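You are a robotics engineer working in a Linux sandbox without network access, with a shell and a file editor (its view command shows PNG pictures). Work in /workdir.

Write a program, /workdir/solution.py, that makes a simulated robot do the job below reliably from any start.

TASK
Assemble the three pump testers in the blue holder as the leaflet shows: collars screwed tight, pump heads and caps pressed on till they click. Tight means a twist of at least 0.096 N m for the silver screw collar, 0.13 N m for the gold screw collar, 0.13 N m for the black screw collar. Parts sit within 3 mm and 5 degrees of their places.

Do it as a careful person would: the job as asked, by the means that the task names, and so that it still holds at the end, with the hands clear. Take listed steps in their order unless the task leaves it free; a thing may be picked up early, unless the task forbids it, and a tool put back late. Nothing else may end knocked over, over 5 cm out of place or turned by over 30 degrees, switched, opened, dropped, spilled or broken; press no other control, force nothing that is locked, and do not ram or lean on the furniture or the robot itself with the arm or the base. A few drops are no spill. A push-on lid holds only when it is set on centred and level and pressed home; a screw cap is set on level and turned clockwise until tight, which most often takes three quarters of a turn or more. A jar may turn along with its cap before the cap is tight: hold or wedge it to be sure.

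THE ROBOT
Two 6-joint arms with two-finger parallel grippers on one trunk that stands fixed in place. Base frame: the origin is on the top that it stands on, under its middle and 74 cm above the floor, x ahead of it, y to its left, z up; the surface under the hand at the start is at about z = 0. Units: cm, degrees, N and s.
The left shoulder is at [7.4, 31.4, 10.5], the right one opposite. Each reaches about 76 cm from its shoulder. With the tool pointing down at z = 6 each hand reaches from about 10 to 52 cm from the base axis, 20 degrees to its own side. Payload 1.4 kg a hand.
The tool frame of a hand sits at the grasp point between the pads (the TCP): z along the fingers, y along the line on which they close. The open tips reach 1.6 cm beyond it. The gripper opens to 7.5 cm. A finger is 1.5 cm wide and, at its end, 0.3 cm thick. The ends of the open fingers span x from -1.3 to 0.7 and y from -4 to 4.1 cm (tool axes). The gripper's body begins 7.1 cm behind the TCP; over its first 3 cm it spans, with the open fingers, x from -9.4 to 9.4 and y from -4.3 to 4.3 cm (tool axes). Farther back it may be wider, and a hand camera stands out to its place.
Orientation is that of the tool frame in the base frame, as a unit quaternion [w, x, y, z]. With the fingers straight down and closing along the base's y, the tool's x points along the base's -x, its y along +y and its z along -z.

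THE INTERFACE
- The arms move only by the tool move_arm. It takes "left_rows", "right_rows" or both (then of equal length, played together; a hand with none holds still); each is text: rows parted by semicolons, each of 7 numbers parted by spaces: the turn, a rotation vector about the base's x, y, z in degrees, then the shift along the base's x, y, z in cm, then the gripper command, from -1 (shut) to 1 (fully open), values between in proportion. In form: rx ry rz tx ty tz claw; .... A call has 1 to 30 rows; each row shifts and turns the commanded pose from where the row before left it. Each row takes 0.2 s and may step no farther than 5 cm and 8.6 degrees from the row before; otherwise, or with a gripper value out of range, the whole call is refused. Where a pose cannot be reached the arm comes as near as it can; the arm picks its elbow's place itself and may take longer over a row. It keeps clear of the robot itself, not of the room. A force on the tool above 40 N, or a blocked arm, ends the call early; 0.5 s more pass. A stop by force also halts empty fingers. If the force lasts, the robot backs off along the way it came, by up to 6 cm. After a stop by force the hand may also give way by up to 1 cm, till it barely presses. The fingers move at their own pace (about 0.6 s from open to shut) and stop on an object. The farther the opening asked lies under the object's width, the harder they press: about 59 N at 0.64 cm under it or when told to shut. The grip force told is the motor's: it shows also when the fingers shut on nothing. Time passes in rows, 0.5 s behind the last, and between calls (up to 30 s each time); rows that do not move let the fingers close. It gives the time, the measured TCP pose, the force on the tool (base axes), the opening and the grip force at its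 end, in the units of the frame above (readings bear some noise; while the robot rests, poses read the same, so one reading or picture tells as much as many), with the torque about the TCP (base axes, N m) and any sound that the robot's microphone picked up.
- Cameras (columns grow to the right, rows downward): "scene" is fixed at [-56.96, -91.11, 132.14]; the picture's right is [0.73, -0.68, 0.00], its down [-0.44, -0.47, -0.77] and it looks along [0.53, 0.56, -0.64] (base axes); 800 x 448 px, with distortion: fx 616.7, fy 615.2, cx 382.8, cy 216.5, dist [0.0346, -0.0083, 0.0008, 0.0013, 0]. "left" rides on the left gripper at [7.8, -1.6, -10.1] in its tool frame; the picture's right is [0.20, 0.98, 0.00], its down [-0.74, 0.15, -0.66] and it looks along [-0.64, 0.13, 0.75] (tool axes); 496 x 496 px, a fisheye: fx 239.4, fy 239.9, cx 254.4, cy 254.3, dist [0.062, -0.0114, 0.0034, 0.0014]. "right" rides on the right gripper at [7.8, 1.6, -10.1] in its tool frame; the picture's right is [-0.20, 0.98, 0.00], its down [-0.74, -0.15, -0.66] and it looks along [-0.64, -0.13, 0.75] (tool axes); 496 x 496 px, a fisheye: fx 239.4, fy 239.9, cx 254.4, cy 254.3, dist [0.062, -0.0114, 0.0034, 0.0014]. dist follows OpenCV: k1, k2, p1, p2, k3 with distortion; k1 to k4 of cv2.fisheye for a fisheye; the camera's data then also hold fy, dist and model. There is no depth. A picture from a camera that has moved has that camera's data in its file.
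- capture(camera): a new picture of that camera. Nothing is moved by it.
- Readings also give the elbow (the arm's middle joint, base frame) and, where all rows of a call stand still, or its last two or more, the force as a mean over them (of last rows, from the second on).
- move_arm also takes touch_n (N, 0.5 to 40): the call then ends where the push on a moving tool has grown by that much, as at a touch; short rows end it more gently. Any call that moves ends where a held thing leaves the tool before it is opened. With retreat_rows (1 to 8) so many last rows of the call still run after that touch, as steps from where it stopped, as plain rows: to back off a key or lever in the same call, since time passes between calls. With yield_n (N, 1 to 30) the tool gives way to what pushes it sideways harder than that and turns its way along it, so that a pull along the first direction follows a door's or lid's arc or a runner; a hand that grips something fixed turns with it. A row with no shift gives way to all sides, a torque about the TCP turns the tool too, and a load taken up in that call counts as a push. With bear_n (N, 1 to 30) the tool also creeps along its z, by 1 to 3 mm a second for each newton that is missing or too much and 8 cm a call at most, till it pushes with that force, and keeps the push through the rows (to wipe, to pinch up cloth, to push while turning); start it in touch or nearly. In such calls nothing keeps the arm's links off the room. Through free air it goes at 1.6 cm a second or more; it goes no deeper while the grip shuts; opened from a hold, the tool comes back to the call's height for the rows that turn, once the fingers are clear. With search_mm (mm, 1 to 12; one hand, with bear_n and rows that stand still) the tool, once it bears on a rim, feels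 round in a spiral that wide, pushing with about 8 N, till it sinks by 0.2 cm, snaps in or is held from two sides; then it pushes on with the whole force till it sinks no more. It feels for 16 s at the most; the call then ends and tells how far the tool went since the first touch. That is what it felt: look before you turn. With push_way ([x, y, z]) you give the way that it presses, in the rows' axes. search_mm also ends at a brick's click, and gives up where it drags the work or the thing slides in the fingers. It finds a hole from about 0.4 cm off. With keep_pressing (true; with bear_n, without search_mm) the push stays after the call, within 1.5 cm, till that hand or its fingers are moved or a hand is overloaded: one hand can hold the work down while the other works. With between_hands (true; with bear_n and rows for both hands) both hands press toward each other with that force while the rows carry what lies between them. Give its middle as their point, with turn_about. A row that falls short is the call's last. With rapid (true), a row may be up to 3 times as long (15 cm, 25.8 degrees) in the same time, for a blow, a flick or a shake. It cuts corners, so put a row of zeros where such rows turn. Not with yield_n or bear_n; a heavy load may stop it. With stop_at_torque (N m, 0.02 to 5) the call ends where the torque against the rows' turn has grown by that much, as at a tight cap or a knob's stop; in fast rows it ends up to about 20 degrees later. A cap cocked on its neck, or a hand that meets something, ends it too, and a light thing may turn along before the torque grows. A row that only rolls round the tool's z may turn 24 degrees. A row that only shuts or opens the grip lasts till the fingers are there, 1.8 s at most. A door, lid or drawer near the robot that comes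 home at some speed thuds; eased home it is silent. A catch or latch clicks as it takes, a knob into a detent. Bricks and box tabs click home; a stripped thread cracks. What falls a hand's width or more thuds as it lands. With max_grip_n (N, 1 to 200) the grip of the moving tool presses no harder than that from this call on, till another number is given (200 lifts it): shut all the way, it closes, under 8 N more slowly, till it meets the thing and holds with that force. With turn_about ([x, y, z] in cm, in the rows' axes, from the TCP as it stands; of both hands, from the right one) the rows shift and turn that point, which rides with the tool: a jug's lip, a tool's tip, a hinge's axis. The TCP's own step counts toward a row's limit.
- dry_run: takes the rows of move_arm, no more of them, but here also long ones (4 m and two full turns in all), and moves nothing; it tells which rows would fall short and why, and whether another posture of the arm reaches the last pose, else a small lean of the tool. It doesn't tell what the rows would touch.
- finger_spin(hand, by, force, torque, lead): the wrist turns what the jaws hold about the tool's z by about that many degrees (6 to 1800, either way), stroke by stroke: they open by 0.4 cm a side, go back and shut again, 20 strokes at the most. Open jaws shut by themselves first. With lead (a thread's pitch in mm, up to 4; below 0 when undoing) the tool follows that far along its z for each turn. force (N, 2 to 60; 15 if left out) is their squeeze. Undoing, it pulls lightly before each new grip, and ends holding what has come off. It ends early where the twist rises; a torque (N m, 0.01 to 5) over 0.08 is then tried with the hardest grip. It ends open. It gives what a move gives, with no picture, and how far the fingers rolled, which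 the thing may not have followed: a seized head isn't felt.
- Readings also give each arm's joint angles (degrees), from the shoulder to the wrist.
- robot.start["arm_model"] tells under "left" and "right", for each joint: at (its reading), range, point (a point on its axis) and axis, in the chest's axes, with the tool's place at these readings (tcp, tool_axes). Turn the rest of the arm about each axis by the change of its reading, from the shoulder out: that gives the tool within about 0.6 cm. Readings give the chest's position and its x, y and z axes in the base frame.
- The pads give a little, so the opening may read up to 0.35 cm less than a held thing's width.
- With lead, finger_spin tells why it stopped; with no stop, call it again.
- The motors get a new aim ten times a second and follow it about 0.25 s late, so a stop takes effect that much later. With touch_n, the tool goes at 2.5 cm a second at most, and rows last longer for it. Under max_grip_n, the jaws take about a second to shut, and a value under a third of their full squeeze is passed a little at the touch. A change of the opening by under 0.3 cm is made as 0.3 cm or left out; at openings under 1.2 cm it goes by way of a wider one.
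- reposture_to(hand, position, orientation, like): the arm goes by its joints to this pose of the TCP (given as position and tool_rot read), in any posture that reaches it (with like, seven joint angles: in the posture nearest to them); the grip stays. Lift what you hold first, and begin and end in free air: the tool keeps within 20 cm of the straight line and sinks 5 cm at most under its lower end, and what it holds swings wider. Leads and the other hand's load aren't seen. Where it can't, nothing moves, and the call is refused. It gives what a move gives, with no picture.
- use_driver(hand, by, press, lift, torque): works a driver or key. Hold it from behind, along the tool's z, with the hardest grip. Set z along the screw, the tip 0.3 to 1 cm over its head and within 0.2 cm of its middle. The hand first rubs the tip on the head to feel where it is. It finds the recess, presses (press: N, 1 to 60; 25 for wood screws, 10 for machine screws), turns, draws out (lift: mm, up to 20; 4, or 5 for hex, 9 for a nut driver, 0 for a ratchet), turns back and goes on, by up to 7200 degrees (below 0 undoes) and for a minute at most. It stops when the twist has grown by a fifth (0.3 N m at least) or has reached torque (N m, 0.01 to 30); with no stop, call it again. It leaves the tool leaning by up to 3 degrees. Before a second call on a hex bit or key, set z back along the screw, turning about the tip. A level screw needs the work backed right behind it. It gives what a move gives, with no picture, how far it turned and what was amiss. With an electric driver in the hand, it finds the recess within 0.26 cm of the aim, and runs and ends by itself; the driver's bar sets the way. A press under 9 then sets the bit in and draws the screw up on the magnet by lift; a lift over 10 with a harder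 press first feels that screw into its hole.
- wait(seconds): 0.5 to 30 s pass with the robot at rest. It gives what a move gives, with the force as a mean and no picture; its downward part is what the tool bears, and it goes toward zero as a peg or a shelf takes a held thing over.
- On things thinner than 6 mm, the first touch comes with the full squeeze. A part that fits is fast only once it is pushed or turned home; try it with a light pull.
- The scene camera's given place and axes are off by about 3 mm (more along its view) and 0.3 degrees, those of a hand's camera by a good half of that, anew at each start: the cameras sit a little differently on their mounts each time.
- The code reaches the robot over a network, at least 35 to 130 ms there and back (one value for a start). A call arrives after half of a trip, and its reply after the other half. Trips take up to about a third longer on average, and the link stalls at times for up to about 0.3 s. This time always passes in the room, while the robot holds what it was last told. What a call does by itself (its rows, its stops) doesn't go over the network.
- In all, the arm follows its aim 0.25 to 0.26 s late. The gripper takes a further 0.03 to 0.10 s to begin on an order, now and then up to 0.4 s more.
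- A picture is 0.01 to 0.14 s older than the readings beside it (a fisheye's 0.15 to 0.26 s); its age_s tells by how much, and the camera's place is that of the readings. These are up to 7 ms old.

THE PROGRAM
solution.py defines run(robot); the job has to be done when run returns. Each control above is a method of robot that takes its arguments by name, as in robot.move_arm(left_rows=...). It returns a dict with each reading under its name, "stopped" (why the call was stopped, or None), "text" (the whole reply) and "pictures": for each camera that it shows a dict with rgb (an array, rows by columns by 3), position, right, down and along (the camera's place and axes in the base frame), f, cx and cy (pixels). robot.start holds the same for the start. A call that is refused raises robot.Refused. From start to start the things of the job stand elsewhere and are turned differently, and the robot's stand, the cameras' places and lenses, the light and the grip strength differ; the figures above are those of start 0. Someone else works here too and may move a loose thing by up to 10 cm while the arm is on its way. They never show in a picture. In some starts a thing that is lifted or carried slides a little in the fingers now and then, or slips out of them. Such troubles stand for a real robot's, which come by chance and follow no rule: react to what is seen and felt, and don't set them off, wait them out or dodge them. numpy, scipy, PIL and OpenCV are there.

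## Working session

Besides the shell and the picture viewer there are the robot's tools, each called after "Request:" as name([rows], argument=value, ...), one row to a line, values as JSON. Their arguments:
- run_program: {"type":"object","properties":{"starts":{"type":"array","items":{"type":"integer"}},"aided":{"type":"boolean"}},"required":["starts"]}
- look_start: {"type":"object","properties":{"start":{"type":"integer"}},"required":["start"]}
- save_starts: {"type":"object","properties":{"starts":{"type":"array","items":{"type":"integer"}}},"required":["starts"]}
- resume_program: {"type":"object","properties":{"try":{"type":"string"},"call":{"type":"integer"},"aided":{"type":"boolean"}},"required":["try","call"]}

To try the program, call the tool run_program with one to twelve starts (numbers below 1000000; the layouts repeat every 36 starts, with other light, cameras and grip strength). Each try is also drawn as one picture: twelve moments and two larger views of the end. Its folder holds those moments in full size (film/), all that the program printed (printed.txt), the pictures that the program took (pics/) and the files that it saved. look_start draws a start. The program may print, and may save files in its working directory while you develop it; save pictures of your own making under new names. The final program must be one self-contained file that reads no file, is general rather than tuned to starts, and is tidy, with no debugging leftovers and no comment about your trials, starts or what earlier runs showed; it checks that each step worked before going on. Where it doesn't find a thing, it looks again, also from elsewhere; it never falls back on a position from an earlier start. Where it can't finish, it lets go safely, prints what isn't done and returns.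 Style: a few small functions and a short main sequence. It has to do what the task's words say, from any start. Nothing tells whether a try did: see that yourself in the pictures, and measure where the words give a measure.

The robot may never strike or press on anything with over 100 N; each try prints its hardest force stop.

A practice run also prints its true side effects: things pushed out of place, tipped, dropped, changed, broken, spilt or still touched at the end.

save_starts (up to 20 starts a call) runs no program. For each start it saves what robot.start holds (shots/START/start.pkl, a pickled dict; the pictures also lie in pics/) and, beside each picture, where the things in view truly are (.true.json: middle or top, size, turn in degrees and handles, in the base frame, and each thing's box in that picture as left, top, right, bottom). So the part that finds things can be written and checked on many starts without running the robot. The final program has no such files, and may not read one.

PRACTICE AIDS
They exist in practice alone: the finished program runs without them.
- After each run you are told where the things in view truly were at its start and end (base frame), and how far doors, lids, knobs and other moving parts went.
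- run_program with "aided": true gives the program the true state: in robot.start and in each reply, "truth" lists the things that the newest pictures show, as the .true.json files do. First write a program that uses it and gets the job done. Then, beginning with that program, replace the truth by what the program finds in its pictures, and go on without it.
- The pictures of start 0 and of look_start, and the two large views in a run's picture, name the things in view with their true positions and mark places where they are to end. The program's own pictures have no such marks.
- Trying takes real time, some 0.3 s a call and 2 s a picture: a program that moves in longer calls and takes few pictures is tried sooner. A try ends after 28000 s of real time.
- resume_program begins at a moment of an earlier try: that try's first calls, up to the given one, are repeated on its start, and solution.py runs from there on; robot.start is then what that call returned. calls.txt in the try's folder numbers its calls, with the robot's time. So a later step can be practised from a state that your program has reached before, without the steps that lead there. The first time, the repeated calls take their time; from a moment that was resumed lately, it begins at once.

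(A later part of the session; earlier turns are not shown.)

```bash
cd /workdir; show(){ awk -v a=$2 -v b=$3 '{n=substr($1,2)+0; if(n>=a&&n<=b)print}' runs/045_start$1/trace.txt | cut -c1-220; }; show 172 391 410; echo; show 172 474 486; echo; show 173 426 437; echo; show 163 330 341; grep -c "not reached" runs/045*/trace.txt; grep -h "PICK.*grasp 1 " runs/045*/trace.txt | wc -l
```

```text
[391 616] PICK cleanser bottle left at [  9.75 -10.72   5.3 ] grasp 0 pitch 15 spin 270 score 0.99  T-B [-0.13  0.35  0.  ] tilt 0/0
[393 622]   !! the left forearm leant on something, up to 7 N | stopped: None
[393 622]    travel left [  9.77 -10.49  13.27] miss [-1.2  -0.01 -1.62] q [-85.48  23.17  69.71  68.93  90.09   6.4 ]
[394 623]   !! the left forearm leant on something, up to 5 N | stopped: None
[395 623] look approach left
[395 623]   fit <genexpr> cleanser bottle score 0.64 paint 0.68 moved [-0.12  0.06  0.  ] rot [ 0.    0.   -1.17] T-B [-0.    0.29  0.  ] (along 0.28 across -0.02) tilt 0/0
[395 623]   orient cleanser bottle 2.0
[396 624]   !! left hand out of reach, approached as far as the arm can: row 2 (row 2: the arm would meet the other arm; short by 0.7 cm and 3.0 degrees)|the left forearm leant on something, up to 6 N | stopped: None
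[396 624]    settle approach [  9.65 -10.42  13.27] miss [-1.08  0.07 -1.13] rot [ 2.28  0.27 -1.63] lines 1 bias [ 0.01 -0.25 -0.39  0.21  0.03  0.05]
[397 628]   !! the left forearm leant on something, up to 9 N | stopped: None
[398 631]   !! the left forearm leant on something, up to 8 N | stopped: None
[399 633]   !! the left forearm leant on something, up to 9 N | stopped: None
[400 636]   !! the left forearm leant on something, up to 10 N | stopped: None
[401 638]   !! the left forearm leant on something, up to 13 N | stopped: None
[401 638]    settle approach [  9.65 -10.42   8.27] miss [ 1.12  0.29 -2.05] rot [ 3.1  -3.91  0.5 ] lines 5 bias [-1.  1.  1. -1. -1.  1.]
[401 638] Trying again: the cleanser bottle is not reached by the fingers.
[402 639]   !! left hand out of reach, approached as far as the arm can: row 4 (row 4: the arm would meet the other arm; short by 0.5 cm and 1.0 degrees)|the left forearm leant on something, up to 11 N | stopped: None
[402 639]    line lift [  8.6  -10.67  14.8 ] f 0 miss [-0.07 -0.    4.31] rot [-0.93  0.07  0.03] F [3.1 0.4 8. ] w 5.4 
[402 639]    REGAIN lift [-0.38 -0.74 -3.    2.97 -2.14 -0.45]
[403 640]   !! left hand out of reach, approached as far as the arm can: row 2 (row 2: the arm would meet the other arm; short by 0.7 cm and 2.0 degrees)|the left forearm leant on something, up to 9 N | stopped: None
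[405 647]   !! the left forearm leant on something, up to 7 N | stopped: None
[405 647]    travel left [19.22 47.65 21.17] miss [ 0.14 -0.47  1.21] q [ 49.31 -39.17 120.93  54.89  80.89  -3.  ]
[406 647] PICK cleanser bottle right at [  9.62 -10.66   5.3 ] grasp 0 pitch 15 spin 90 score 0.81  T-B [ 6.9  -0.71 -3.2 ] tilt 90/0
[408 652]    travel right [  9.6  -10.89  13.27] miss [-0.3  -0.28 -0.85] q [ 76.5  -21.58 118.11  71.69  88.8   -6.8 ]
[410 653] look approach right
[410 653]   fit <genexpr> cleanser bottle score 0.13 paint 0.00 moved [-0.95  1.52  0.  ] rot [ 0.  0. 10.] T-B [ 7.85 -2.23 -3.2 ] (along 1.32 across -8.04) tilt 90/0
[410 653] Trying again: the cleanser bottle is not where it was.

[474 744] PICK cleanser bottle left at [ 19.05 -11.04   2.1 ] grasp 1 pitch 75 spin 352 score 0.38 RELAY [ 30.96 -32.88   5.3 ] T-B [-0.13 -0.03  0.  ] tilt 90/90
[476 758]    travel left [ 23.96 -10.58   7.96] miss [-0.26 -0.57  0.81] q [-56.64  50.    48.6   86.3  105.31 -56.1 ]
[478 759] look approach left
[478 759]   fit <genexpr> cleanser bottle score 0.68 paint 0.75 moved [-0.05  0.03  0.  ] rot [0. 0. 0.] T-B [-0.08 -0.06  0.  ] (along 0.08 across -0.06) tilt 90/90
[478 759]   orient cleanser bottle 4.2
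[480 764]    settle approach [ 23.91 -10.55   7.96] miss [ 0.13 -0.34  1.08] rot [-2.84 -2.57  3.16] lines 2 bias [-0.19 -1.    1.   -1.   -0.33 -1.  ]
[485 777]    settle approach [ 23.91 -10.55   2.96] miss [ 0.13 -0.06 -2.07] rot [ 0.34 -0.69  1.32] lines 5 bias [-1. -1.  1. -1. -1. -1.]
[485 777] Trying again: the cleanser bottle is not reached by the fingers.
[486 780]    line lift [ 23.8  -10.49   9.53] f 0 miss [-0.16 -0.12  0.92] rot [-2.42  1.08  1.48] F [-4.9  8.1 -2. ] w 3.59 
[486 780]    REGAIN lift [ 0.61 -2.63  3.13 -2.14  2.29 -0.8 ]

[426 615]    line lift [ 21.32 -37.22   7.16] f 0 miss [-0.19  0.1   0.02] rot [0.45 0.55 0.15] F [-0.5  1.7 -2.4] w 5.39 
[426 615] PICK cleanser bottle right at [ 21.74 -35.11   2.1 ] grasp 0 pitch 50 spin 270 score 0.53  T-B [ 0.13 -0.17  0.  ] tilt 90/90
[428 622]    travel right [ 21.28 -37.75   7.79] miss [ 0.02  0.26 -0.28] q [-56.72  10.27 121.06  78.92  68.19  29.7 ]
[430 622] look approach right
[430 622]   fit <genexpr> cleanser bottle score 0.60 paint 0.67 moved [0.05 0.   0.  ] rot [ 0.  -0.  -0.7] T-B [ 0.08 -0.17  0.  ] (along -0.15 across 0.11) tilt 90/90
[430 622]   orient cleanser bottle 2.7
[431 625]    settle approach [ 21.3  -37.75   7.79] miss [-0.12  0.17 -0.05] rot [ 0.52  0.2  -0.03] lines 1 bias [ 0.21 -0.13 -0.   -0.16  0.07  0.27]
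[436 638]    settle approach [ 21.3  -37.75   2.79] miss [-0.33  0.1  -0.59] rot [-0.26  1.59  0.33] lines 5 bias [ 0.69  1.    1.   -1.    1.    1.  ]
[436 638] Trying again: the cleanser bottle is not reached by the fingers.
[437 640]    line lift [ 21.61 -37.85   7.87] f 0 miss [ 0.69 -0.31  1.87] rot [ 0.13 -2.95 -0.76] F [ 0.4 -1.1 -2.4] w 5.39 
[437 640]    REGAIN lift [-0.44 -1.97 -2.23  3.35 -2.35 -1.21]

[330 484] look survey left
[330 484]   fit refined serum bottle score 0.11 paint 0.57 moved [-0.33  0.24  0.17] rot [0. 0. 0.] T-B [-0.01 -0.54 -1.04] (along -0.16 across -0.52) tilt 93/100
[330 484]   fit refined serum bottle score 0.31 paint 0.49 moved [ 0.01 -0.05  0.01] rot [0. 0. 0.] T-B [-0.35 -0.26 -0.87] (along 0.25 across -0.36) tilt 93/100
[330 484]   fit refined serum bottle score 0.21 paint 0.48 moved [-0.31 -0.02 -0.06] rot [0. 0. 0.] T-B [-0.04 -0.29 -0.81] (along -0.05 across -0.29) tilt 93/100
[330 484]   fit refined serum bottle score 0.30 paint 0.57 moved [-0.19 -0.26 -0.03] rot [0. 0. 0.] T-B [-0.15 -0.05 -0.84] (along 0.13 across -0.10) tilt 93/100
[330 484]   fit refined serum bottle score 0.23 paint 0.53 moved [-0.02  0.04 -0.24] rot [0. 0. 0.] T-B [-0.32 -0.35 -0.62] (along 0.20 across -0.43) tilt 93/100
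[330 484]   fit refined serum bottle score 0.45 paint 0.66 moved [0.05 0.04 0.05] rot [0. 0. 0.] T-B [-1.12 -0.9  -0.16] (along 0.79 across -1.20) tilt 93/94
[330 484]   fit refined serum bottle score 0.42 paint 0.39 moved [-0.   -0.13 -0.08] rot [0. 0. 0.] T-B [-1.07 -0.74 -0.03] (along 0.79 across -1.03) tilt 93/94
[330 484]   fit refined serum bottle score 0.43 paint 0.17 moved [ 0.1   0.14 -0.16] rot [0. 0. 0.] T-B [-1.17 -1.    0.04] (along 0.80 across -1.32) tilt 93/94
[330 484]   fit refined serum bottle score 0.41 paint 0.45 moved [-0.03  0.01 -0.07] rot [0. 0. 0.] T-B [-1.04 -0.87 -0.04] (along 0.72 across -1.15) tilt 93/94
[330 484]   fit refined serum bottle score 0.32 paint 0.35 moved [-0.    0.01 -0.02] rot [0. 0. 0.] T-B [-1.07 -0.87 -0.09] (along 0.75 across -1.16) tilt 93/94
[330 484]   fit refined serum bottle score 0.33 paint 0.70 moved [0.2  0.   0.04] rot [0. 0. 0.] T-B [-0.13  0.03 -0.2 ] (along 0.13 across -0.01) tilt 93/91
[330 484]   fit refined serum bottle score 0.32 paint 0.47 moved [-0.01 -0.07 -0.11] rot [0. 0. 0.] T-B [ 0.09  0.1  -0.05] (along -0.05 across 0.12) tilt 93/91
[330 484]   fit refined serum bottle score 0.43 paint 0.52 moved [ 0.    0.17 -0.23] rot [0. 0. 0.] T-B [ 0.07 -0.13  0.06] (along -0.11 across -0.11) tilt 93/91
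[330 484]   fit refined serum bottle score 0.33 paint 0.57 moved [-0.05  0.   -0.11] rot [0. 0. 0.] T-B [ 0.12  0.03 -0.05] (along -0.10 across 0.07) tilt 93/91
[330 484]   fit refined serum bottle score 0.28 paint 0.45 moved [-0.    0.13 -0.21] rot [0. 0. 0.] T-B [ 0.07 -0.09  0.05] (along -0.10 across -0.06) tilt 93/91
[330 484]   fit refined serum bottle score 0.33 paint 0.63 moved [ 0.33 -0.22 -0.15] rot [0. 0. 0.] T-B [-0.37  0.22  0.06] (along 0.42 across 0.10) tilt 93/91
[330 484]   fit refined serum bottle score 0.30 paint 0.45 moved [-0.02 -0.09 -0.15] rot [0. 0. 0.] T-B [-0.01  0.09  0.06] (along 0.04 across 0.08) tilt 93/91
[330 484]   fit refined serum bottle score 0.45 paint 0.51 moved [-0.07  0.1  -0.16] rot [0. 0. 0.] T-B [ 0.04 -0.1   0.07] (along -0.07 across -0.09) tilt 93/91
[330 484]   fit refined serum bottle score 0.34 paint 0.56 moved [-0.09 -0.04 -0.13] rot [0. 0. 0.] T-B [0.05 0.04 0.05] (along -0.04 across 0.05) tilt 93/91
[330 484]   fit refined serum bottle score 0.30 paint 0.44 moved [-0.02  0.04 -0.22] rot [0. 0. 0.] T-B [-0.01 -0.03  0.13] (along 0.00 across -0.04) tilt 93/91
[330 484]   fit refined serum bottle score 0.45 paint 0.65 moved [-0.02  0.11  0.11] rot [0. 0. 0.] T-B [-1.19 -0.99 -0.13] (along 0.82 across -1.31) tilt 93/88
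[330 484]   fit refined serum bottle score 0.44 paint 0.43 moved [ 0.01 -0.14 -0.04] rot [0. 0. 0.] T-B [-1.22 -0.74  0.02] (along 0.93 across -1.08) tilt 93/88
[330 484]   fit refined serum bottle score 0.55 paint 0.06 moved [ 0.02  0.07 -0.09] rot [0. 0. 0.] T-B [-1.23 -0.96  0.07] (along 0.87 across -1.29) tilt 93/88
[330 484]   fit refined serum bottle score 0.46 paint 0.44 moved [-0.05 -0.03 -0.05] rot [0. 0. 0.] T-B [-1.16 -0.85  0.03] (along 0.84 across -1.17) tilt 93/88
[330 484]   fit refined serum bottle score 0.42 paint 0.35 moved [-0.01 -0.04 -0.03] rot [0. 0. 0.] T-B [-1.2  -0.84  0.01] (along 0.88 across -1.17) tilt 93/88
[330 484]   fit refined serum bottle score 0.49 paint 0.71 moved [0.   0.11 0.1 ] rot [0. 0. 0.] T-B [-0.02 -0.11 -0.03] (along -0.01 across -0.12) tilt 93/91
[330 484]   fit refined serum bottle score 0.53 paint 0.47 moved [ 0.01 -0.03  0.05] rot [0. 0. 0.] T-B [-0.03  0.02  0.02] (along 0.04 across 0.01) tilt 93/91
[330 484]   fit refined serum bottle score 0.66 paint 0.51 moved [-0.03  0.05 -0.08] rot [0. 0. 0.] T-B [ 0.01 -0.06  0.15] (along -0.03 across -0.06) tilt 93/91
[330 484]   fit refined serum bottle score 0.53 paint 0.55 moved [-0.06 -0.04 -0.07] rot [0. 0. 0.] T-B [0.04 0.04 0.14] (along -0.03 across 0.05) tilt 93/91
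[330 484]   fit refined serum bottle score 0.49 paint 0.45 moved [-0.   -0.02 -0.01] rot [0. 0. 0.] T-B [-0.02  0.01  0.08] (along 0.02 across 0.00) tilt 93/91
[330 484]   fit refined serum bottle score 0.52 paint 0.70 moved [0.07 0.14 0.15] rot [0. 0. 0.] T-B [-0.11 -0.12 -0.03] (along 0.07 across -0.15) tilt 93/90
[330 484]   fit refined serum bottle score 0.48 paint 0.45 moved [ 0.01 -0.01  0.04] rot [0. 0. 0.] T-B [-0.05  0.02  0.09] (along 0.05 across 0.01) tilt 93/90
[330 484]   fit refined serum bottle score 0.58 paint 0.50 moved [-0.04  0.06 -0.09] rot [0. 0. 0.] T-B [-0.   -0.04  0.22] (along -0.01 across -0.04) tilt 93/90
[330 484]   fit refined serum bottle score 0.49 paint 0.55 moved [-0.06 -0.04 -0.06] rot [0. 0. 0.] T-B [0.02 0.06 0.19] (along 0.00 across 0.06) tilt 93/90
[330 484]   fit refined serum bottle score 0.45 paint 0.48 moved [ 0.   -0.02  0.05] rot [0. 0. 0.] T-B [-0.04  0.04  0.07] (along 0.05 across 0.02) tilt 93/90
[330 484]   fit refined serum bottle score 0.29 paint 0.54 moved [0.06 0.05 0.06] rot [0. 0. 0.] T-B [-0.19  0.23 -0.75] (along 0.25 across 0.16) tilt 93/88
[330 484]   fit refined serum bottle score 0.18 paint 0.45 moved [0.04 0.21 0.37] rot [0. 0. 0.] T-B [-0.18  0.08 -1.07] (along 0.19 across 0.02) tilt 93/88
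[330 484]   fit refined serum bottle score 0.23 paint 0.48 moved [ 0.06  0.02 -0.01] rot [0. 0. 0.] T-B [-0.2   0.26 -0.68] (along 0.27 across 0.19) tilt 93/88
[330 484]   fit refined serum bottle score 0.23 paint 0.46 moved [-0.11 -0.18  0.02] rot [0. 0. 0.] T-B [-0.02  0.47 -0.72] (along 0.17 across 0.43) tilt 93/88
[330 484]   fit refined serum bottle score 0.14 paint 0.48 moved [0.02 0.08 0.05] rot [0. 0. 0.] T-B [-0.16  0.21 -0.74] (along 0.21 across 0.15) tilt 93/88
[330 484]   fit refined serum bottle score 0.24 paint 0.49 moved [ 0.01 -0.05  0.01] rot [0. 0. 0.] T-B [ 0.19 -0.16 -0.5 ] (along -0.23 across -0.09) tilt 93/97
[330 484]   fit refined serum bottle score 0.22 paint 0.67 moved [0.05 0.11 0.12] rot [0. 0. 0.] T-B [ 0.14 -0.31 -0.61] (along -0.23 across -0.25) tilt 93/97
[330 484]   fit refined serum bottle score 0.33 paint 0.54 moved [ 0.06  0.08 -0.09] rot [0. 0. 0.] T-B [ 0.14 -0.29 -0.4 ] (along -0.22 across -0.23) tilt 93/97
[330 484]   fit refined serum bottle score 0.32 paint 0.49 moved [-0.03 -0.03 -0.23] rot [0. 0. 0.] T-B [ 0.23 -0.18 -0.26] (along -0.27 across -0.10) tilt 93/97
[330 484]   fit refined serum bottle score 0.23 paint 0.72 moved [ 0.03 -0.19 -0.09] rot [0. 0. 0.] T-B [ 0.17 -0.01 -0.4 ] (along -0.16 across 0.04) tilt 93/97
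[330 484]   fit refined serum bottle score 0.46 paint 0.45 moved [ 0.01 -0.03  0.06] rot [0. 0. 0.] T-B [-0.04  0.02  0.03] (along 0.05 across 0.01) tilt 93/91
[330 484]   fit refined serum bottle score 0.52 paint 0.70 moved [-0.01  0.17  0.17] rot [0. 0. 0.] T-B [-0.02 -0.18 -0.08] (along -0.04 across -0.18) tilt 93/91
[330 484]   fit refined serum bottle score 0.65 paint 0.48 moved [-0.03  0.07 -0.1 ] rot [0. 0. 0.] T-B [ 0.   -0.08  0.18] (along -0.03 across -0.07) tilt 93/91
[330 484]   fit refined serum bottle score 0.48 paint 0.46 moved [-0.   -0.01  0.  ] rot [0. 0. 0.] T-B [-0.03  0.01  0.08] (along 0.03 across -0.00) tilt 93/91
[330 484]   fit refined serum bottle score 0.56 paint 0.66 moved [-0.09 -0.11 -0.18] rot [0. 0. 0.] T-B [0.06 0.1  0.26] (along -0.03 across 0.12) tilt 93/91
[330 484]   fit refined serum bottle score 0.22 paint 0.59 moved [ 0.02 -0.2  -0.01] rot [0. 0. 0.] T-B [-0.04  0.16 -0.9 ] (along 0.09 across 0.14) tilt 93/97
[330 484]   fit refined serum bottle score 0.09 paint 0.69 moved [ 0.36 -0.12 -0.05] rot [0. 0. 0.] T-B [-0.39  0.08 -0.86] (along 0.39 across -0.04) tilt 93/97
[330 484]   fit refined serum bottle score 0.22 paint 0.53 moved [-0.18 -0.04  0.01] rot [0. 0. 0.] T-B [ 0.16  0.   -0.92] (along -0.15 across 0.05) tilt 93/97
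[330 484]   fit refined serum bottle score 0.24 paint 0.51 moved [ 0.04  0.37 -0.26] rot [0. 0. 0.] T-B [-0.06 -0.41 -0.65] (along -0.07 across -0.41) tilt 93/97
[330 484]   fit refined serum bottle score 0.15 paint 0.58 moved [-0.13  0.21 -0.02] rot [0. 0. 0.] T-B [ 0.11 -0.26 -0.9 ] (along -0.18 across -0.21) tilt 93/97
[330 484]   fit refined serum bottle score 0.20 paint 0.47 moved [ 0.02 -0.05  0.09] rot [0. 0. 0.] T-B [ 0.21 -0.52 -1.3 ] (along -0.36 across -0.44) tilt 93/101
[330 484]   fit refined serum bottle score 0.25 paint 0.63 moved [-0.08  0.15  0.13] rot [0. 0. 0.] T-B [ 0.31 -0.72 -1.33] (along -0.51 across -0.59) tilt 93/101
[330 484]   fit refined serum bottle score 0.14 paint 0.37 moved [ 0.14 -0.    0.04] rot [0. 0. 0.] T-B [ 0.08 -0.57 -1.25] (along -0.26 across -0.52) tilt 93/101
[330 484]   fit refined serum bottle score 0.14 paint 0.37 moved [-0.01 -0.03 -0.06] rot [0. 0. 0.] T-B [ 0.24 -0.54 -1.15] (along -0.40 across -0.44) tilt 93/101
[330 484]   fit refined serum bottle score 0.29 paint 0.60 moved [-0.02 -0.07 -0.07] rot [0. 0. 0.] T-B [ 0.25 -0.5  -1.14] (along -0.39 across -0.40) tilt 93/101
[330 484]   fit refined serum bottle score 0.47 paint 0.44 moved [0.   0.02 0.03] rot [0. 0. 0.] T-B [-0.05  0.01  0.09] (along 0.05 across -0.00) tilt 93/90
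< truncated lines 114-130 >
...aint 0.09 moved [ 0.    0.05 -0.06] rot [0. 0. 0.] T-B [-1.3  -0.86  0.21] (along 0.97 across -1.22) tilt 93/89
[330 484]   fit refined serum bottle score 0.41 paint 0.35 moved [ 0.   -0.04  0.07] rot [0. 0. 0.] T-B [-1.3  -0.77  0.08] (along 1.00 across -1.14) tilt 93/89
[330 484]   fit refined serum bottle score 0.51 paint 0.68 moved [-0.11 -0.07 -0.17] rot [0. 0. 0.] T-B [-1.19 -0.74  0.32] (along 0.91 across -1.08) tilt 93/89
[330 484]   fit refined serum bottle score 0.24 paint 0.49 moved [-0.02 -0.11 -0.15] rot [0. 0. 0.] T-B [ 0.12 -0.01 -0.39] (along -0.12 across 0.03) tilt 93/96
[330 484]   fit refined serum bottle score 0.17 paint 0.68 moved [-0.17  0.24  0.21] rot [0. 0. 0.] T-B [ 0.27 -0.36 -0.75] (along -0.37 across -0.26) tilt 93/96
[330 484]   fit refined serum bottle score 0.25 paint 0.61 moved [-0.14 -0.01 -0.03] rot [0. 0. 0.] T-B [ 0.25 -0.11 -0.51] (along -0.27 across -0.03) tilt 93/96
[330 484]   fit refined serum bottle score 0.24 paint 0.52 moved [-0.05 -0.08 -0.29] rot [0. 0. 0.] T-B [ 0.16 -0.03 -0.25] (along -0.16 across 0.02) tilt 93/96
[330 484]   fit refined serum bottle score 0.26 paint 0.61 moved [-0.05 -0.12  0.07] rot [0. 0. 0.] T-B [ 0.16  0.01 -0.61] (along -0.15 across 0.05) tilt 93/96
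[330 484]   fit refined serum bottle score 0.24 paint 0.47 moved [-0.   -0.03 -0.03] rot [0. 0. 0.] T-B [ 0.11 -0.11 -0.14] (along -0.14 across -0.07) tilt 93/92
[330 484]   fit refined serum bottle score 0.21 paint 0.69 moved [ 0.32 -0.13 -0.07] rot [0. 0. 0.] T-B [-0.22 -0.01 -0.1 ] (along 0.20 across -0.07) tilt 93/92
[330 484]   fit refined serum bottle score 0.37 paint 0.49 moved [ 0.06  0.07 -0.08] rot [0. 0. 0.] T-B [ 0.05 -0.21 -0.09] (along -0.11 across -0.19) tilt 93/92
[330 484]   fit refined serum bottle score 0.32 paint 0.42 moved [-0.02  0.02 -0.16] rot [0. 0. 0.] T-B [ 0.12 -0.16 -0.  ] (along -0.16 across -0.11) tilt 93/92
[330 484]   fit refined serum bottle score 0.30 paint 0.56 moved [-0.04 -0.05 -0.02] rot [0. 0. 0.] T-B [ 0.15 -0.09 -0.15] (along -0.17 across -0.04) tilt 93/92
[330 484]   fit refined serum bottle score 0.24 paint 0.41 moved [0.01 0.09 0.11] rot [0. 0. 0.] T-B [-0.08 -0.61 -0.93] (along -0.11 across -0.61) tilt 93/100
[330 484]   fit refined serum bottle score 0.19 paint 0.60 moved [-0.05  0.16  0.15] rot [0. 0. 0.] T-B [-0.02 -0.68 -0.96] (along -0.19 across -0.65) tilt 93/100
[330 484]   fit refined serum bottle score 0.19 paint 0.41 moved [-0.34 -0.12  0.07] rot [0. 0. 0.] T-B [ 0.27 -0.39 -0.89] (along -0.37 across -0.29) tilt 93/100
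[330 484]   fit refined serum bottle score 0.13 paint 0.39 moved [-0.03 -0.03 -0.24] rot [0. 0. 0.] T-B [-0.04 -0.49 -0.57] (along -0.11 across -0.48) tilt 93/100
[330 484]   fit refined serum bottle score 0.20 paint 0.50 moved [-0.15 -0.27  0.08] rot [0. 0. 0.] T-B [ 0.07 -0.24 -0.9 ] (along -0.15 across -0.21) tilt 93/100
[330 484]   fit refined serum bottle score 0.46 paint 0.41 moved [ 0.02 -0.05  0.08] rot [0. 0. 0.] T-B [-1.14 -0.76 -0.05] (along 0.85 across -1.07) tilt 93/91
[330 484]   fit refined serum bottle score 0.47 paint 0.65 moved [0.1  0.18 0.2 ] rot [0. 0. 0.] T-B [-1.23 -0.99 -0.16] (along 0.86 across -1.32) tilt 93/91
[330 484]   fit refined serum bottle score 0.54 paint 0.17 moved [ 0.09  0.09 -0.1 ] rot [0. 0. 0.] T-B [-1.22 -0.9   0.13] (along 0.88 across -1.23) tilt 93/91
[330 484]   fit refined serum bottle score 0.38 paint 0.36 moved [0.01 0.02 0.05] rot [0. 0. 0.] T-B [-1.13 -0.83 -0.02] (along 0.82 across -1.14) tilt 93/91
[330 484]   fit refined serum bottle score 0.44 paint 0.47 moved [ 0.    0.01 -0.01] rot [0. 0. 0.] T-B [-1.13 -0.82  0.05] (along 0.82 across -1.13) tilt 93/91
[330 484]   fit refined serum bottle score 0.27 paint 0.44 moved [0.03 0.03 0.2 ] rot [0. 0. 0.] T-B [ 0.17 -0.65 -0.68] (along -0.36 across -0.57) tilt 93/91
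[330 484]   fit refined serum bottle score 0.24 paint 0.57 moved [ 0.12 -0.    0.02] rot [0. 0. 0.] T-B [ 0.07 -0.62 -0.5 ] (along -0.26 across -0.56) tilt 93/91
[330 484]   fit refined serum bottle score 0.20 paint 0.44 moved [-0.03 -0.02  0.01] rot [0. 0. 0.] T-B [ 0.23 -0.61 -0.49] (along -0.41 across -0.51) tilt 93/91
[330 484]   fit refined serum bottle score 0.23 paint 0.37 moved [-0.01 -0.03 -0.02] rot [0. 0. 0.] T-B [ 0.21 -0.6  -0.46] (along -0.38 across -0.50) tilt 93/91
[330 484]   fit refined serum bottle score 0.18 paint 0.50 moved [-0.1  -0.18  0.06] rot [0. 0. 0.] T-B [ 0.3  -0.44 -0.54] (along -0.42 across -0.32) tilt 93/91
[330 484]   fit refined serum bottle score 0.48 paint 0.48 moved [ 0.02 -0.13  0.03] rot [0. 0. 0.] T-B [ 0.03  0.02 -0.04] (along -0.02 across 0.02) tilt 93/91
[330 484]   fit refined serum bottle score 0.53 paint 0.70 moved [0.08 0.02 0.04] rot [0. 0. 0.] T-B [-0.04 -0.14 -0.04] (along -0.01 across -0.14) tilt 93/91
[330 484]   fit refined serum bottle score 0.62 paint 0.50 moved [-0.01  0.03 -0.04] rot [0. 0. 0.] T-B [ 0.05 -0.15  0.03] (along -0.10 across -0.12) tilt 93/91
[330 484]   fit refined serum bottle score 0.48 paint 0.46 moved [-0.02 -0.09 -0.  ] rot [0. 0. 0.] T-B [ 0.06 -0.03 -0.  ] (along -0.07 across -0.01) tilt 93/91
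[330 484]   fit refined serum bottle score 0.53 paint 0.55 moved [-0.07 -0.09 -0.01] rot [0. 0. 0.] T-B [ 0.11 -0.02  0.01] (along -0.12 across 0.01) tilt 93/91
[330 484]   fit refined serum bottle score 0.51 paint 0.47 moved [ 0.02 -0.1   0.08] rot [0. 0. 0.] T-B [-0.02  0.02 -0.  ] (along 0.03 across 0.01) tilt 93/91
[330 484]   fit refined serum bottle score 0.52 paint 0.71 moved [0.06 0.05 0.06] rot [0. 0. 0.] T-B [-0.06 -0.14  0.02] (along 0.01 across -0.15) tilt 93/91
[330 484]   fit refined serum bottle score 0.64 paint 0.50 moved [-0.03  0.02 -0.03] rot [0. 0. 0.] T-B [ 0.03 -0.1   0.11] (along -0.06 across -0.09) tilt 93/91
[330 484]   fit refined serum bottle score 0.50 paint 0.45 moved [-0.01 -0.06  0.03] rot [0. 0. 0.] T-B [ 0.01 -0.03  0.05] (along -0.02 across -0.02) tilt 93/91
[330 484]   fit refined serum bottle score 0.53 paint 0.55 moved [-0.06 -0.09 -0.  ] rot [0. 0. 0.] T-B [0.07 0.01 0.08] (along -0.06 across 0.03) tilt 93/91
[330 484]   fit refined serum bottle score 0.48 paint 0.42 moved [ 0.01 -0.05  0.06] rot [0. 0. 0.] T-B [-1.2  -0.7  -0.02] (along 0.92 across -1.04) tilt 93/91
[330 484]   fit refined serum bottle score 0.45 paint 0.66 moved [0.05 0.2  0.2 ] rot [0. 0. 0.] T-B [-1.24 -0.95 -0.17] (along 0.88 across -1.29) tilt 93/91
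[330 484]   fit refined serum bottle score 0.50 paint 0.18 moved [ 0.06  0.1  -0.11] rot [0. 0. 0.] T-B [-1.25 -0.85  0.15] (along 0.92 across -1.20) tilt 93/91
[330 484]   fit refined serum bottle score 0.39 paint 0.37 moved [0.01 0.03 0.03] rot [0. 0. 0.] T-B [-1.19 -0.78  0.  ] (along 0.89 across -1.11) tilt 93/91
[330 484]   fit refined serum bottle score 0.43 paint 0.47 moved [-0.02  0.01 -0.06] rot [0. 0. 0.] T-B [-1.16 -0.76  0.09] (along 0.87 across -1.08) tilt 93/91
[330 484]   fit refined serum bottle score 0.21 paint 0.49 moved [ 0.07 -0.18  0.31] rot [0. 0. 0.] T-B [ 0.23 -0.   -0.97] (along -0.22 across 0.07) tilt 93/100
[330 484]   fit refined serum bottle score 0.19 paint 0.64 moved [-0.05  0.29  0.27] rot [0. 0. 0.] T-B [ 0.34 -0.47 -0.94] (along -0.47 across -0.34) tilt 93/100
[330 484]   fit refined serum bottle score 0.36 paint 0.54 moved [ 0.16  0.12 -0.12] rot [0. 0. 0.] T-B [ 0.14 -0.3  -0.54] (along -0.22 across -0.25) tilt 93/100
[330 484]   fit refined serum bottle score 0.31 paint 0.55 moved [-0.    0.07 -0.14] rot [0. 0. 0.] T-B [ 0.3  -0.25 -0.52] (along -0.36 across -0.15) tilt 93/100
[330 484]   fit refined serum bottle score 0.20 paint 0.72 moved [ 0.04 -0.19 -0.07] rot [0. 0. 0.] T-B [ 0.26  0.01 -0.59] (along -0.24 across 0.08) tilt 93/100
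[330 484]   fit refined serum bottle score 0.51 paint 0.46 moved [ 0.01 -0.08  0.02] rot [0. 0. 0.] T-B [-0.11  0.06  0.12] (along 0.12 across 0.02) tilt 93/92
[330 484]   fit refined serum bottle score 0.54 paint 0.70 moved [-0.04  0.13  0.12] rot [0. 0. 0.] T-B [-0.05 -0.16  0.03] (along 0.00 across -0.17) tilt 93/92
[330 484]   fit refined serum bottle score 0.67 paint 0.50 moved [-0.08  0.02 -0.05] rot [0. 0. 0.] T-B [-0.01 -0.04  0.2 ] (along -0.00 across -0.04) tilt 93/92
[330 484]   fit refined serum bottle score 0.51 paint 0.45 moved [-0.01 -0.06  0.01] rot [0. 0. 0.] T-B [-0.09  0.04  0.14] (along 0.10 across 0.01) tilt 93/92
[330 484]   fit refined serum bottle score 0.55 paint 0.66 moved [-0.07 -0.12 -0.16] rot [0. 0. 0.] T-B [-0.03  0.1   0.3 ] (along 0.06 across 0.09) tilt 93/92
[330 484]   fit refined serum bottle score 0.25 paint 0.51 moved [0.04 0.03 0.23] rot [0. 0. 0.] T-B [ 0.14 -0.5  -1.42] (along -0.29 across -0.44) tilt 93/98
[330 484]   fit refined serum bottle score 0.15 paint 0.58 moved [0.   0.26 0.25] rot [0. 0. 0.] T-B [ 0.18 -0.72 -1.44] (along -0.39 across -0.64) tilt 93/98
[330 484]   fit refined serum bottle score 0.25 paint 0.45 moved [-0.01 -0.02  0.03] rot [0. 0. 0.] T-B [ 0.19 -0.44 -1.22] (along -0.31 across -0.37) tilt 93/98
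[330 484]   fit refined serum bottle score 0.22 paint 0.45 moved [-0.02  0.13 -0.36] rot [0. 0. 0.] T-B [ 0.2  -0.6  -0.83] (along -0.37 across -0.51) tilt 93/98
[330 484]   fit refined serum bottle score 0.19 paint 0.62 moved [-0.09 -0.1  -0.16] rot [0. 0. 0.] T-B [ 0.27 -0.36 -1.02] (along -0.36 across -0.26) tilt 93/98
[330 484]   fit refined serum bottle score 0.14 paint 0.52 moved [0.04 0.19 0.32] rot [0. 0. 0.] T-B [-0.36 -0.13 -0.75] (along 0.30 across -0.24) tilt 93/89
[330 484]   fit refined serum bottle score 0.32 paint 0.56 moved [0.02 0.05 0.05] rot [0. 0. 0.] T-B [-0.35  0.   -0.48] (along 0.33 across -0.11) tilt 93/89
[330 484]   fit refined serum bottle score 0.18 paint 0.47 moved [-0.13 -0.06  0.04] rot [0. 0. 0.] T-B [-0.2   0.11 -0.47] (along 0.22 across 0.04) tilt 93/89
[330 484]   fit refined serum bottle score 0.15 paint 0.41 moved [-0.01 -0.03 -0.02] rot [0. 0. 0.] T-B [-0.32  0.08 -0.41] (along 0.33 across -0.02) tilt 93/89
[330 484]   fit refined serum bottle score 0.43 paint 0.69 moved [ 0.09 -0.11  0.04] rot [0. 0. 0.] T-B [-0.41  0.16 -0.47] (along 0.44 across 0.02) tilt 93/89
[330 484]   fit refined serum bottle score 0.53 paint 0.46 moved [ 0.02 -0.01  0.1 ] rot [0. 0. 0.] T-B [-0.03 -0.01  0.05] (along 0.03 across -0.02) tilt 93/90
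[330 484]   fit refined serum bottle score 0.49 paint 0.68 moved [-0.    0.23  0.22] rot [0. 0. 0.] T-B [-0.01 -0.24 -0.07] (along -0.07 across -0.23) tilt 93/90
[330 484]   fit refined serum bottle score 0.68 paint 0.50 moved [-0.01  0.05 -0.07] rot [0. 0. 0.] T-B [-0.   -0.06  0.22] (along -0.02 across -0.06) tilt 93/90
[330 484]   fit refined serum bottle score 0.48 paint 0.44 moved [ 0.   -0.01  0.04] rot [0. 0. 0.] T-B [-0.02 -0.01  0.12] (along 0.01 across -0.01) tilt 93/90
[330 484]   fit refined serum bottle score 0.55 paint 0.65 moved [-0.03 -0.17 -0.13] rot [0. 0. 0.] T-B [0.01 0.15 0.29] (along 0.03 across 0.15) tilt 93/90
[330 484]   fit refined serum bottle score 0.44 paint 0.42 moved [ 0.02 -0.11  0.05] rot [0. 0. 0.] T-B [-1.3  -0.68  0.07] (along 1.03 across -1.05) tilt 93/89
[330 484]   fit refined serum bottle score 0.47 paint 0.66 moved [-0.    0.15  0.15] rot [0. 0. 0.] T-B [-1.28 -0.94 -0.03] (along 0.93 across -1.29) tilt 93/89
[330 484]   fit refined serum bottle score 0.53 paint 0.13 moved [ 0.    0.04 -0.05] rot [0. 0. 0.] T-B [-1.29 -0.83  0.17] (along 0.97 across -1.19) tilt 93/89
[330 484]   fit refined serum bottle score 0.43 paint 0.39 moved [ 0.01 -0.03  0.09] rot [0. 0. 0.] T-B [-1.29 -0.76  0.03] (along 0.99 across -1.12) tilt 93/89
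[330 484]   fit refined serum bottle score 0.52 paint 0.68 moved [-0.05 -0.1  -0.12] rot [0. 0. 0.] T-B [-1.23 -0.69  0.24] (along 0.96 across -1.04) tilt 93/89
[330 484]   fit refined serum bottle score 0.53 paint 0.47 moved [0.01 0.01 0.07] rot [0. 0. 0.] T-B [-0.09  0.03  0.07] (along 0.10 across 0.00) tilt 93/91
[330 484]   fit refined serum bottle score 0.49 paint 0.71 moved [-0.04  0.16  0.15] rot [0. 0. 0.] T-B [-0.04 -0.12 -0.  ] (along 0.00 across -0.12) tilt 93/91
[330 484]   fit refined serum bottle score 0.67 paint 0.51 moved [-0.05  0.05 -0.08] rot [0. 0. 0.] T-B [-0.03 -0.01  0.23] (along 0.03 across -0.01) tilt 93/91
[330 484]   fit refined serum bottle score 0.50 paint 0.45 moved [0.   0.   0.01] rot [0. 0. 0.] T-B [-0.08  0.04  0.14] (along 0.09 across 0.01) tilt 93/91
[330 484]   fit refined serum bottle score 0.53 paint 0.65 moved [-0.06 -0.13 -0.15] rot [0. 0. 0.] T-B [-0.02  0.17  0.3 ] (along 0.08 across 0.16) tilt 93/91
[330 484]   fit refined serum bottle score 0.45 paint 0.40 moved [ 0.02 -0.05  0.07] rot [0. 0. 0.] T-B [-1.25 -0.72  0.02] (along 0.96 across -1.07) tilt 93/91
[330 484]   fit refined serum bottle score 0.45 paint 0.65 moved [0.03 0.23 0.23] rot [0. 0. 0.] T-B [-1.26 -1.   -0.14] (along 0.89 across -1.34) tilt 93/91
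[330 484]   fit refined serum bottle score 0.52 paint 0.18 moved [ 0.02  0.07 -0.09] rot [0. 0. 0.] T-B [-1.25 -0.85  0.18] (along 0.92 across -1.19) tilt 93/91
[330 484]   fit refined serum bottle score 0.39 paint 0.36 moved [0.01 0.01 0.05] rot [0. 0. 0.] T-B [-1.24 -0.78  0.04] (along 0.93 across -1.12) tilt 93/91
[330 484]   fit refined serum bottle score 0.50 paint 0.69 moved [ 0.05 -0.1  -0.01] rot [0. 0. 0.] T-B [-1.28 -0.67  0.1 ] (along 1.01 across -1.03) tilt 93/91
[330 484]   orient serum bottle 9.6
[330 484] FOUND serum bottle [43.1  14.33  1.5 ] T-B [-0.08  0.04  0.2 ] tilt 93/90
[330 484] FOUNDAS serum bottle [43.1  14.33  1.5 ] [-0.85 -0.52  0.  ] true [43.02 14.38  1.7 ] tilt 93 yaw -57.0 z [-0.1, 3.6]
[330 484] PICK serum bottle left at [43.1  14.33  1.5 ] grasp 1 pitch 80 spin 202 score 0.03 RELAY [16.07 55.55  1.5 ] T-B [-0.08  0.04  0.2 ] tilt 93/90
[332 519]    travel left [39.8  12.72  7.32] miss [ 0.01  0.15 -0.63] q [-34.4   -1.18 122.31  30.5   89.9  112.8 ]
[334 520] look approach left
[334 520]   fit <genexpr> serum bottle score 0.62 paint 0.28 moved [-0.05  0.02  0.  ] rot [ 0.  -0.   0.7] T-B [-0.03  0.03  0.2 ] (along -0.01 across 0.04) tilt 93/90
[334 520]   orient serum bottle 4.5
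[335 522]    settle approach [39.78 12.7   7.32] miss [-0.07  0.09 -0.05] rot [ 0.04 -0.06 -0.09] lines 1 bias [-0.07 -0.33  0.33 -0.22 -0.02  0.1 ]
[340 536]    settle approach [39.78 12.7   2.32] miss [-0.74  0.84 -2.83] rot [3.83 3.18 0.36] lines 5 bias [-1.    1.    1.   -0.81 -1.    0.02]
[340 536] Trying again: the serum bottle is not reached by the fingers.
[341 538]    line lift [40.47 11.91  9.61] f 0 miss [ 1.25 -0.84  3.21] rot [-4.76 -2.76 -0.11] F [-1.  -0.3 -1.6] w 3.0 
[341 538]    REGAIN lift [ 1.31 -2.46 -3.12  0.55  2.79  0.2 ]
runs/045_start162/trace.txt:0
runs/045_start163/trace.txt:3
runs/045_start164/trace.txt:0
runs/045_start165/trace.txt:0
runs/045_start166/trace.txt:0
runs/045_start167/trace.txt:0
runs/045_start168/trace.txt:0
runs/045_start169/trace.txt:0
runs/045_start170/trace.txt:0
runs/045_start171/trace.txt:0
runs/045_start172/trace.txt:2
runs/045_start173/trace.txt:1
7
```

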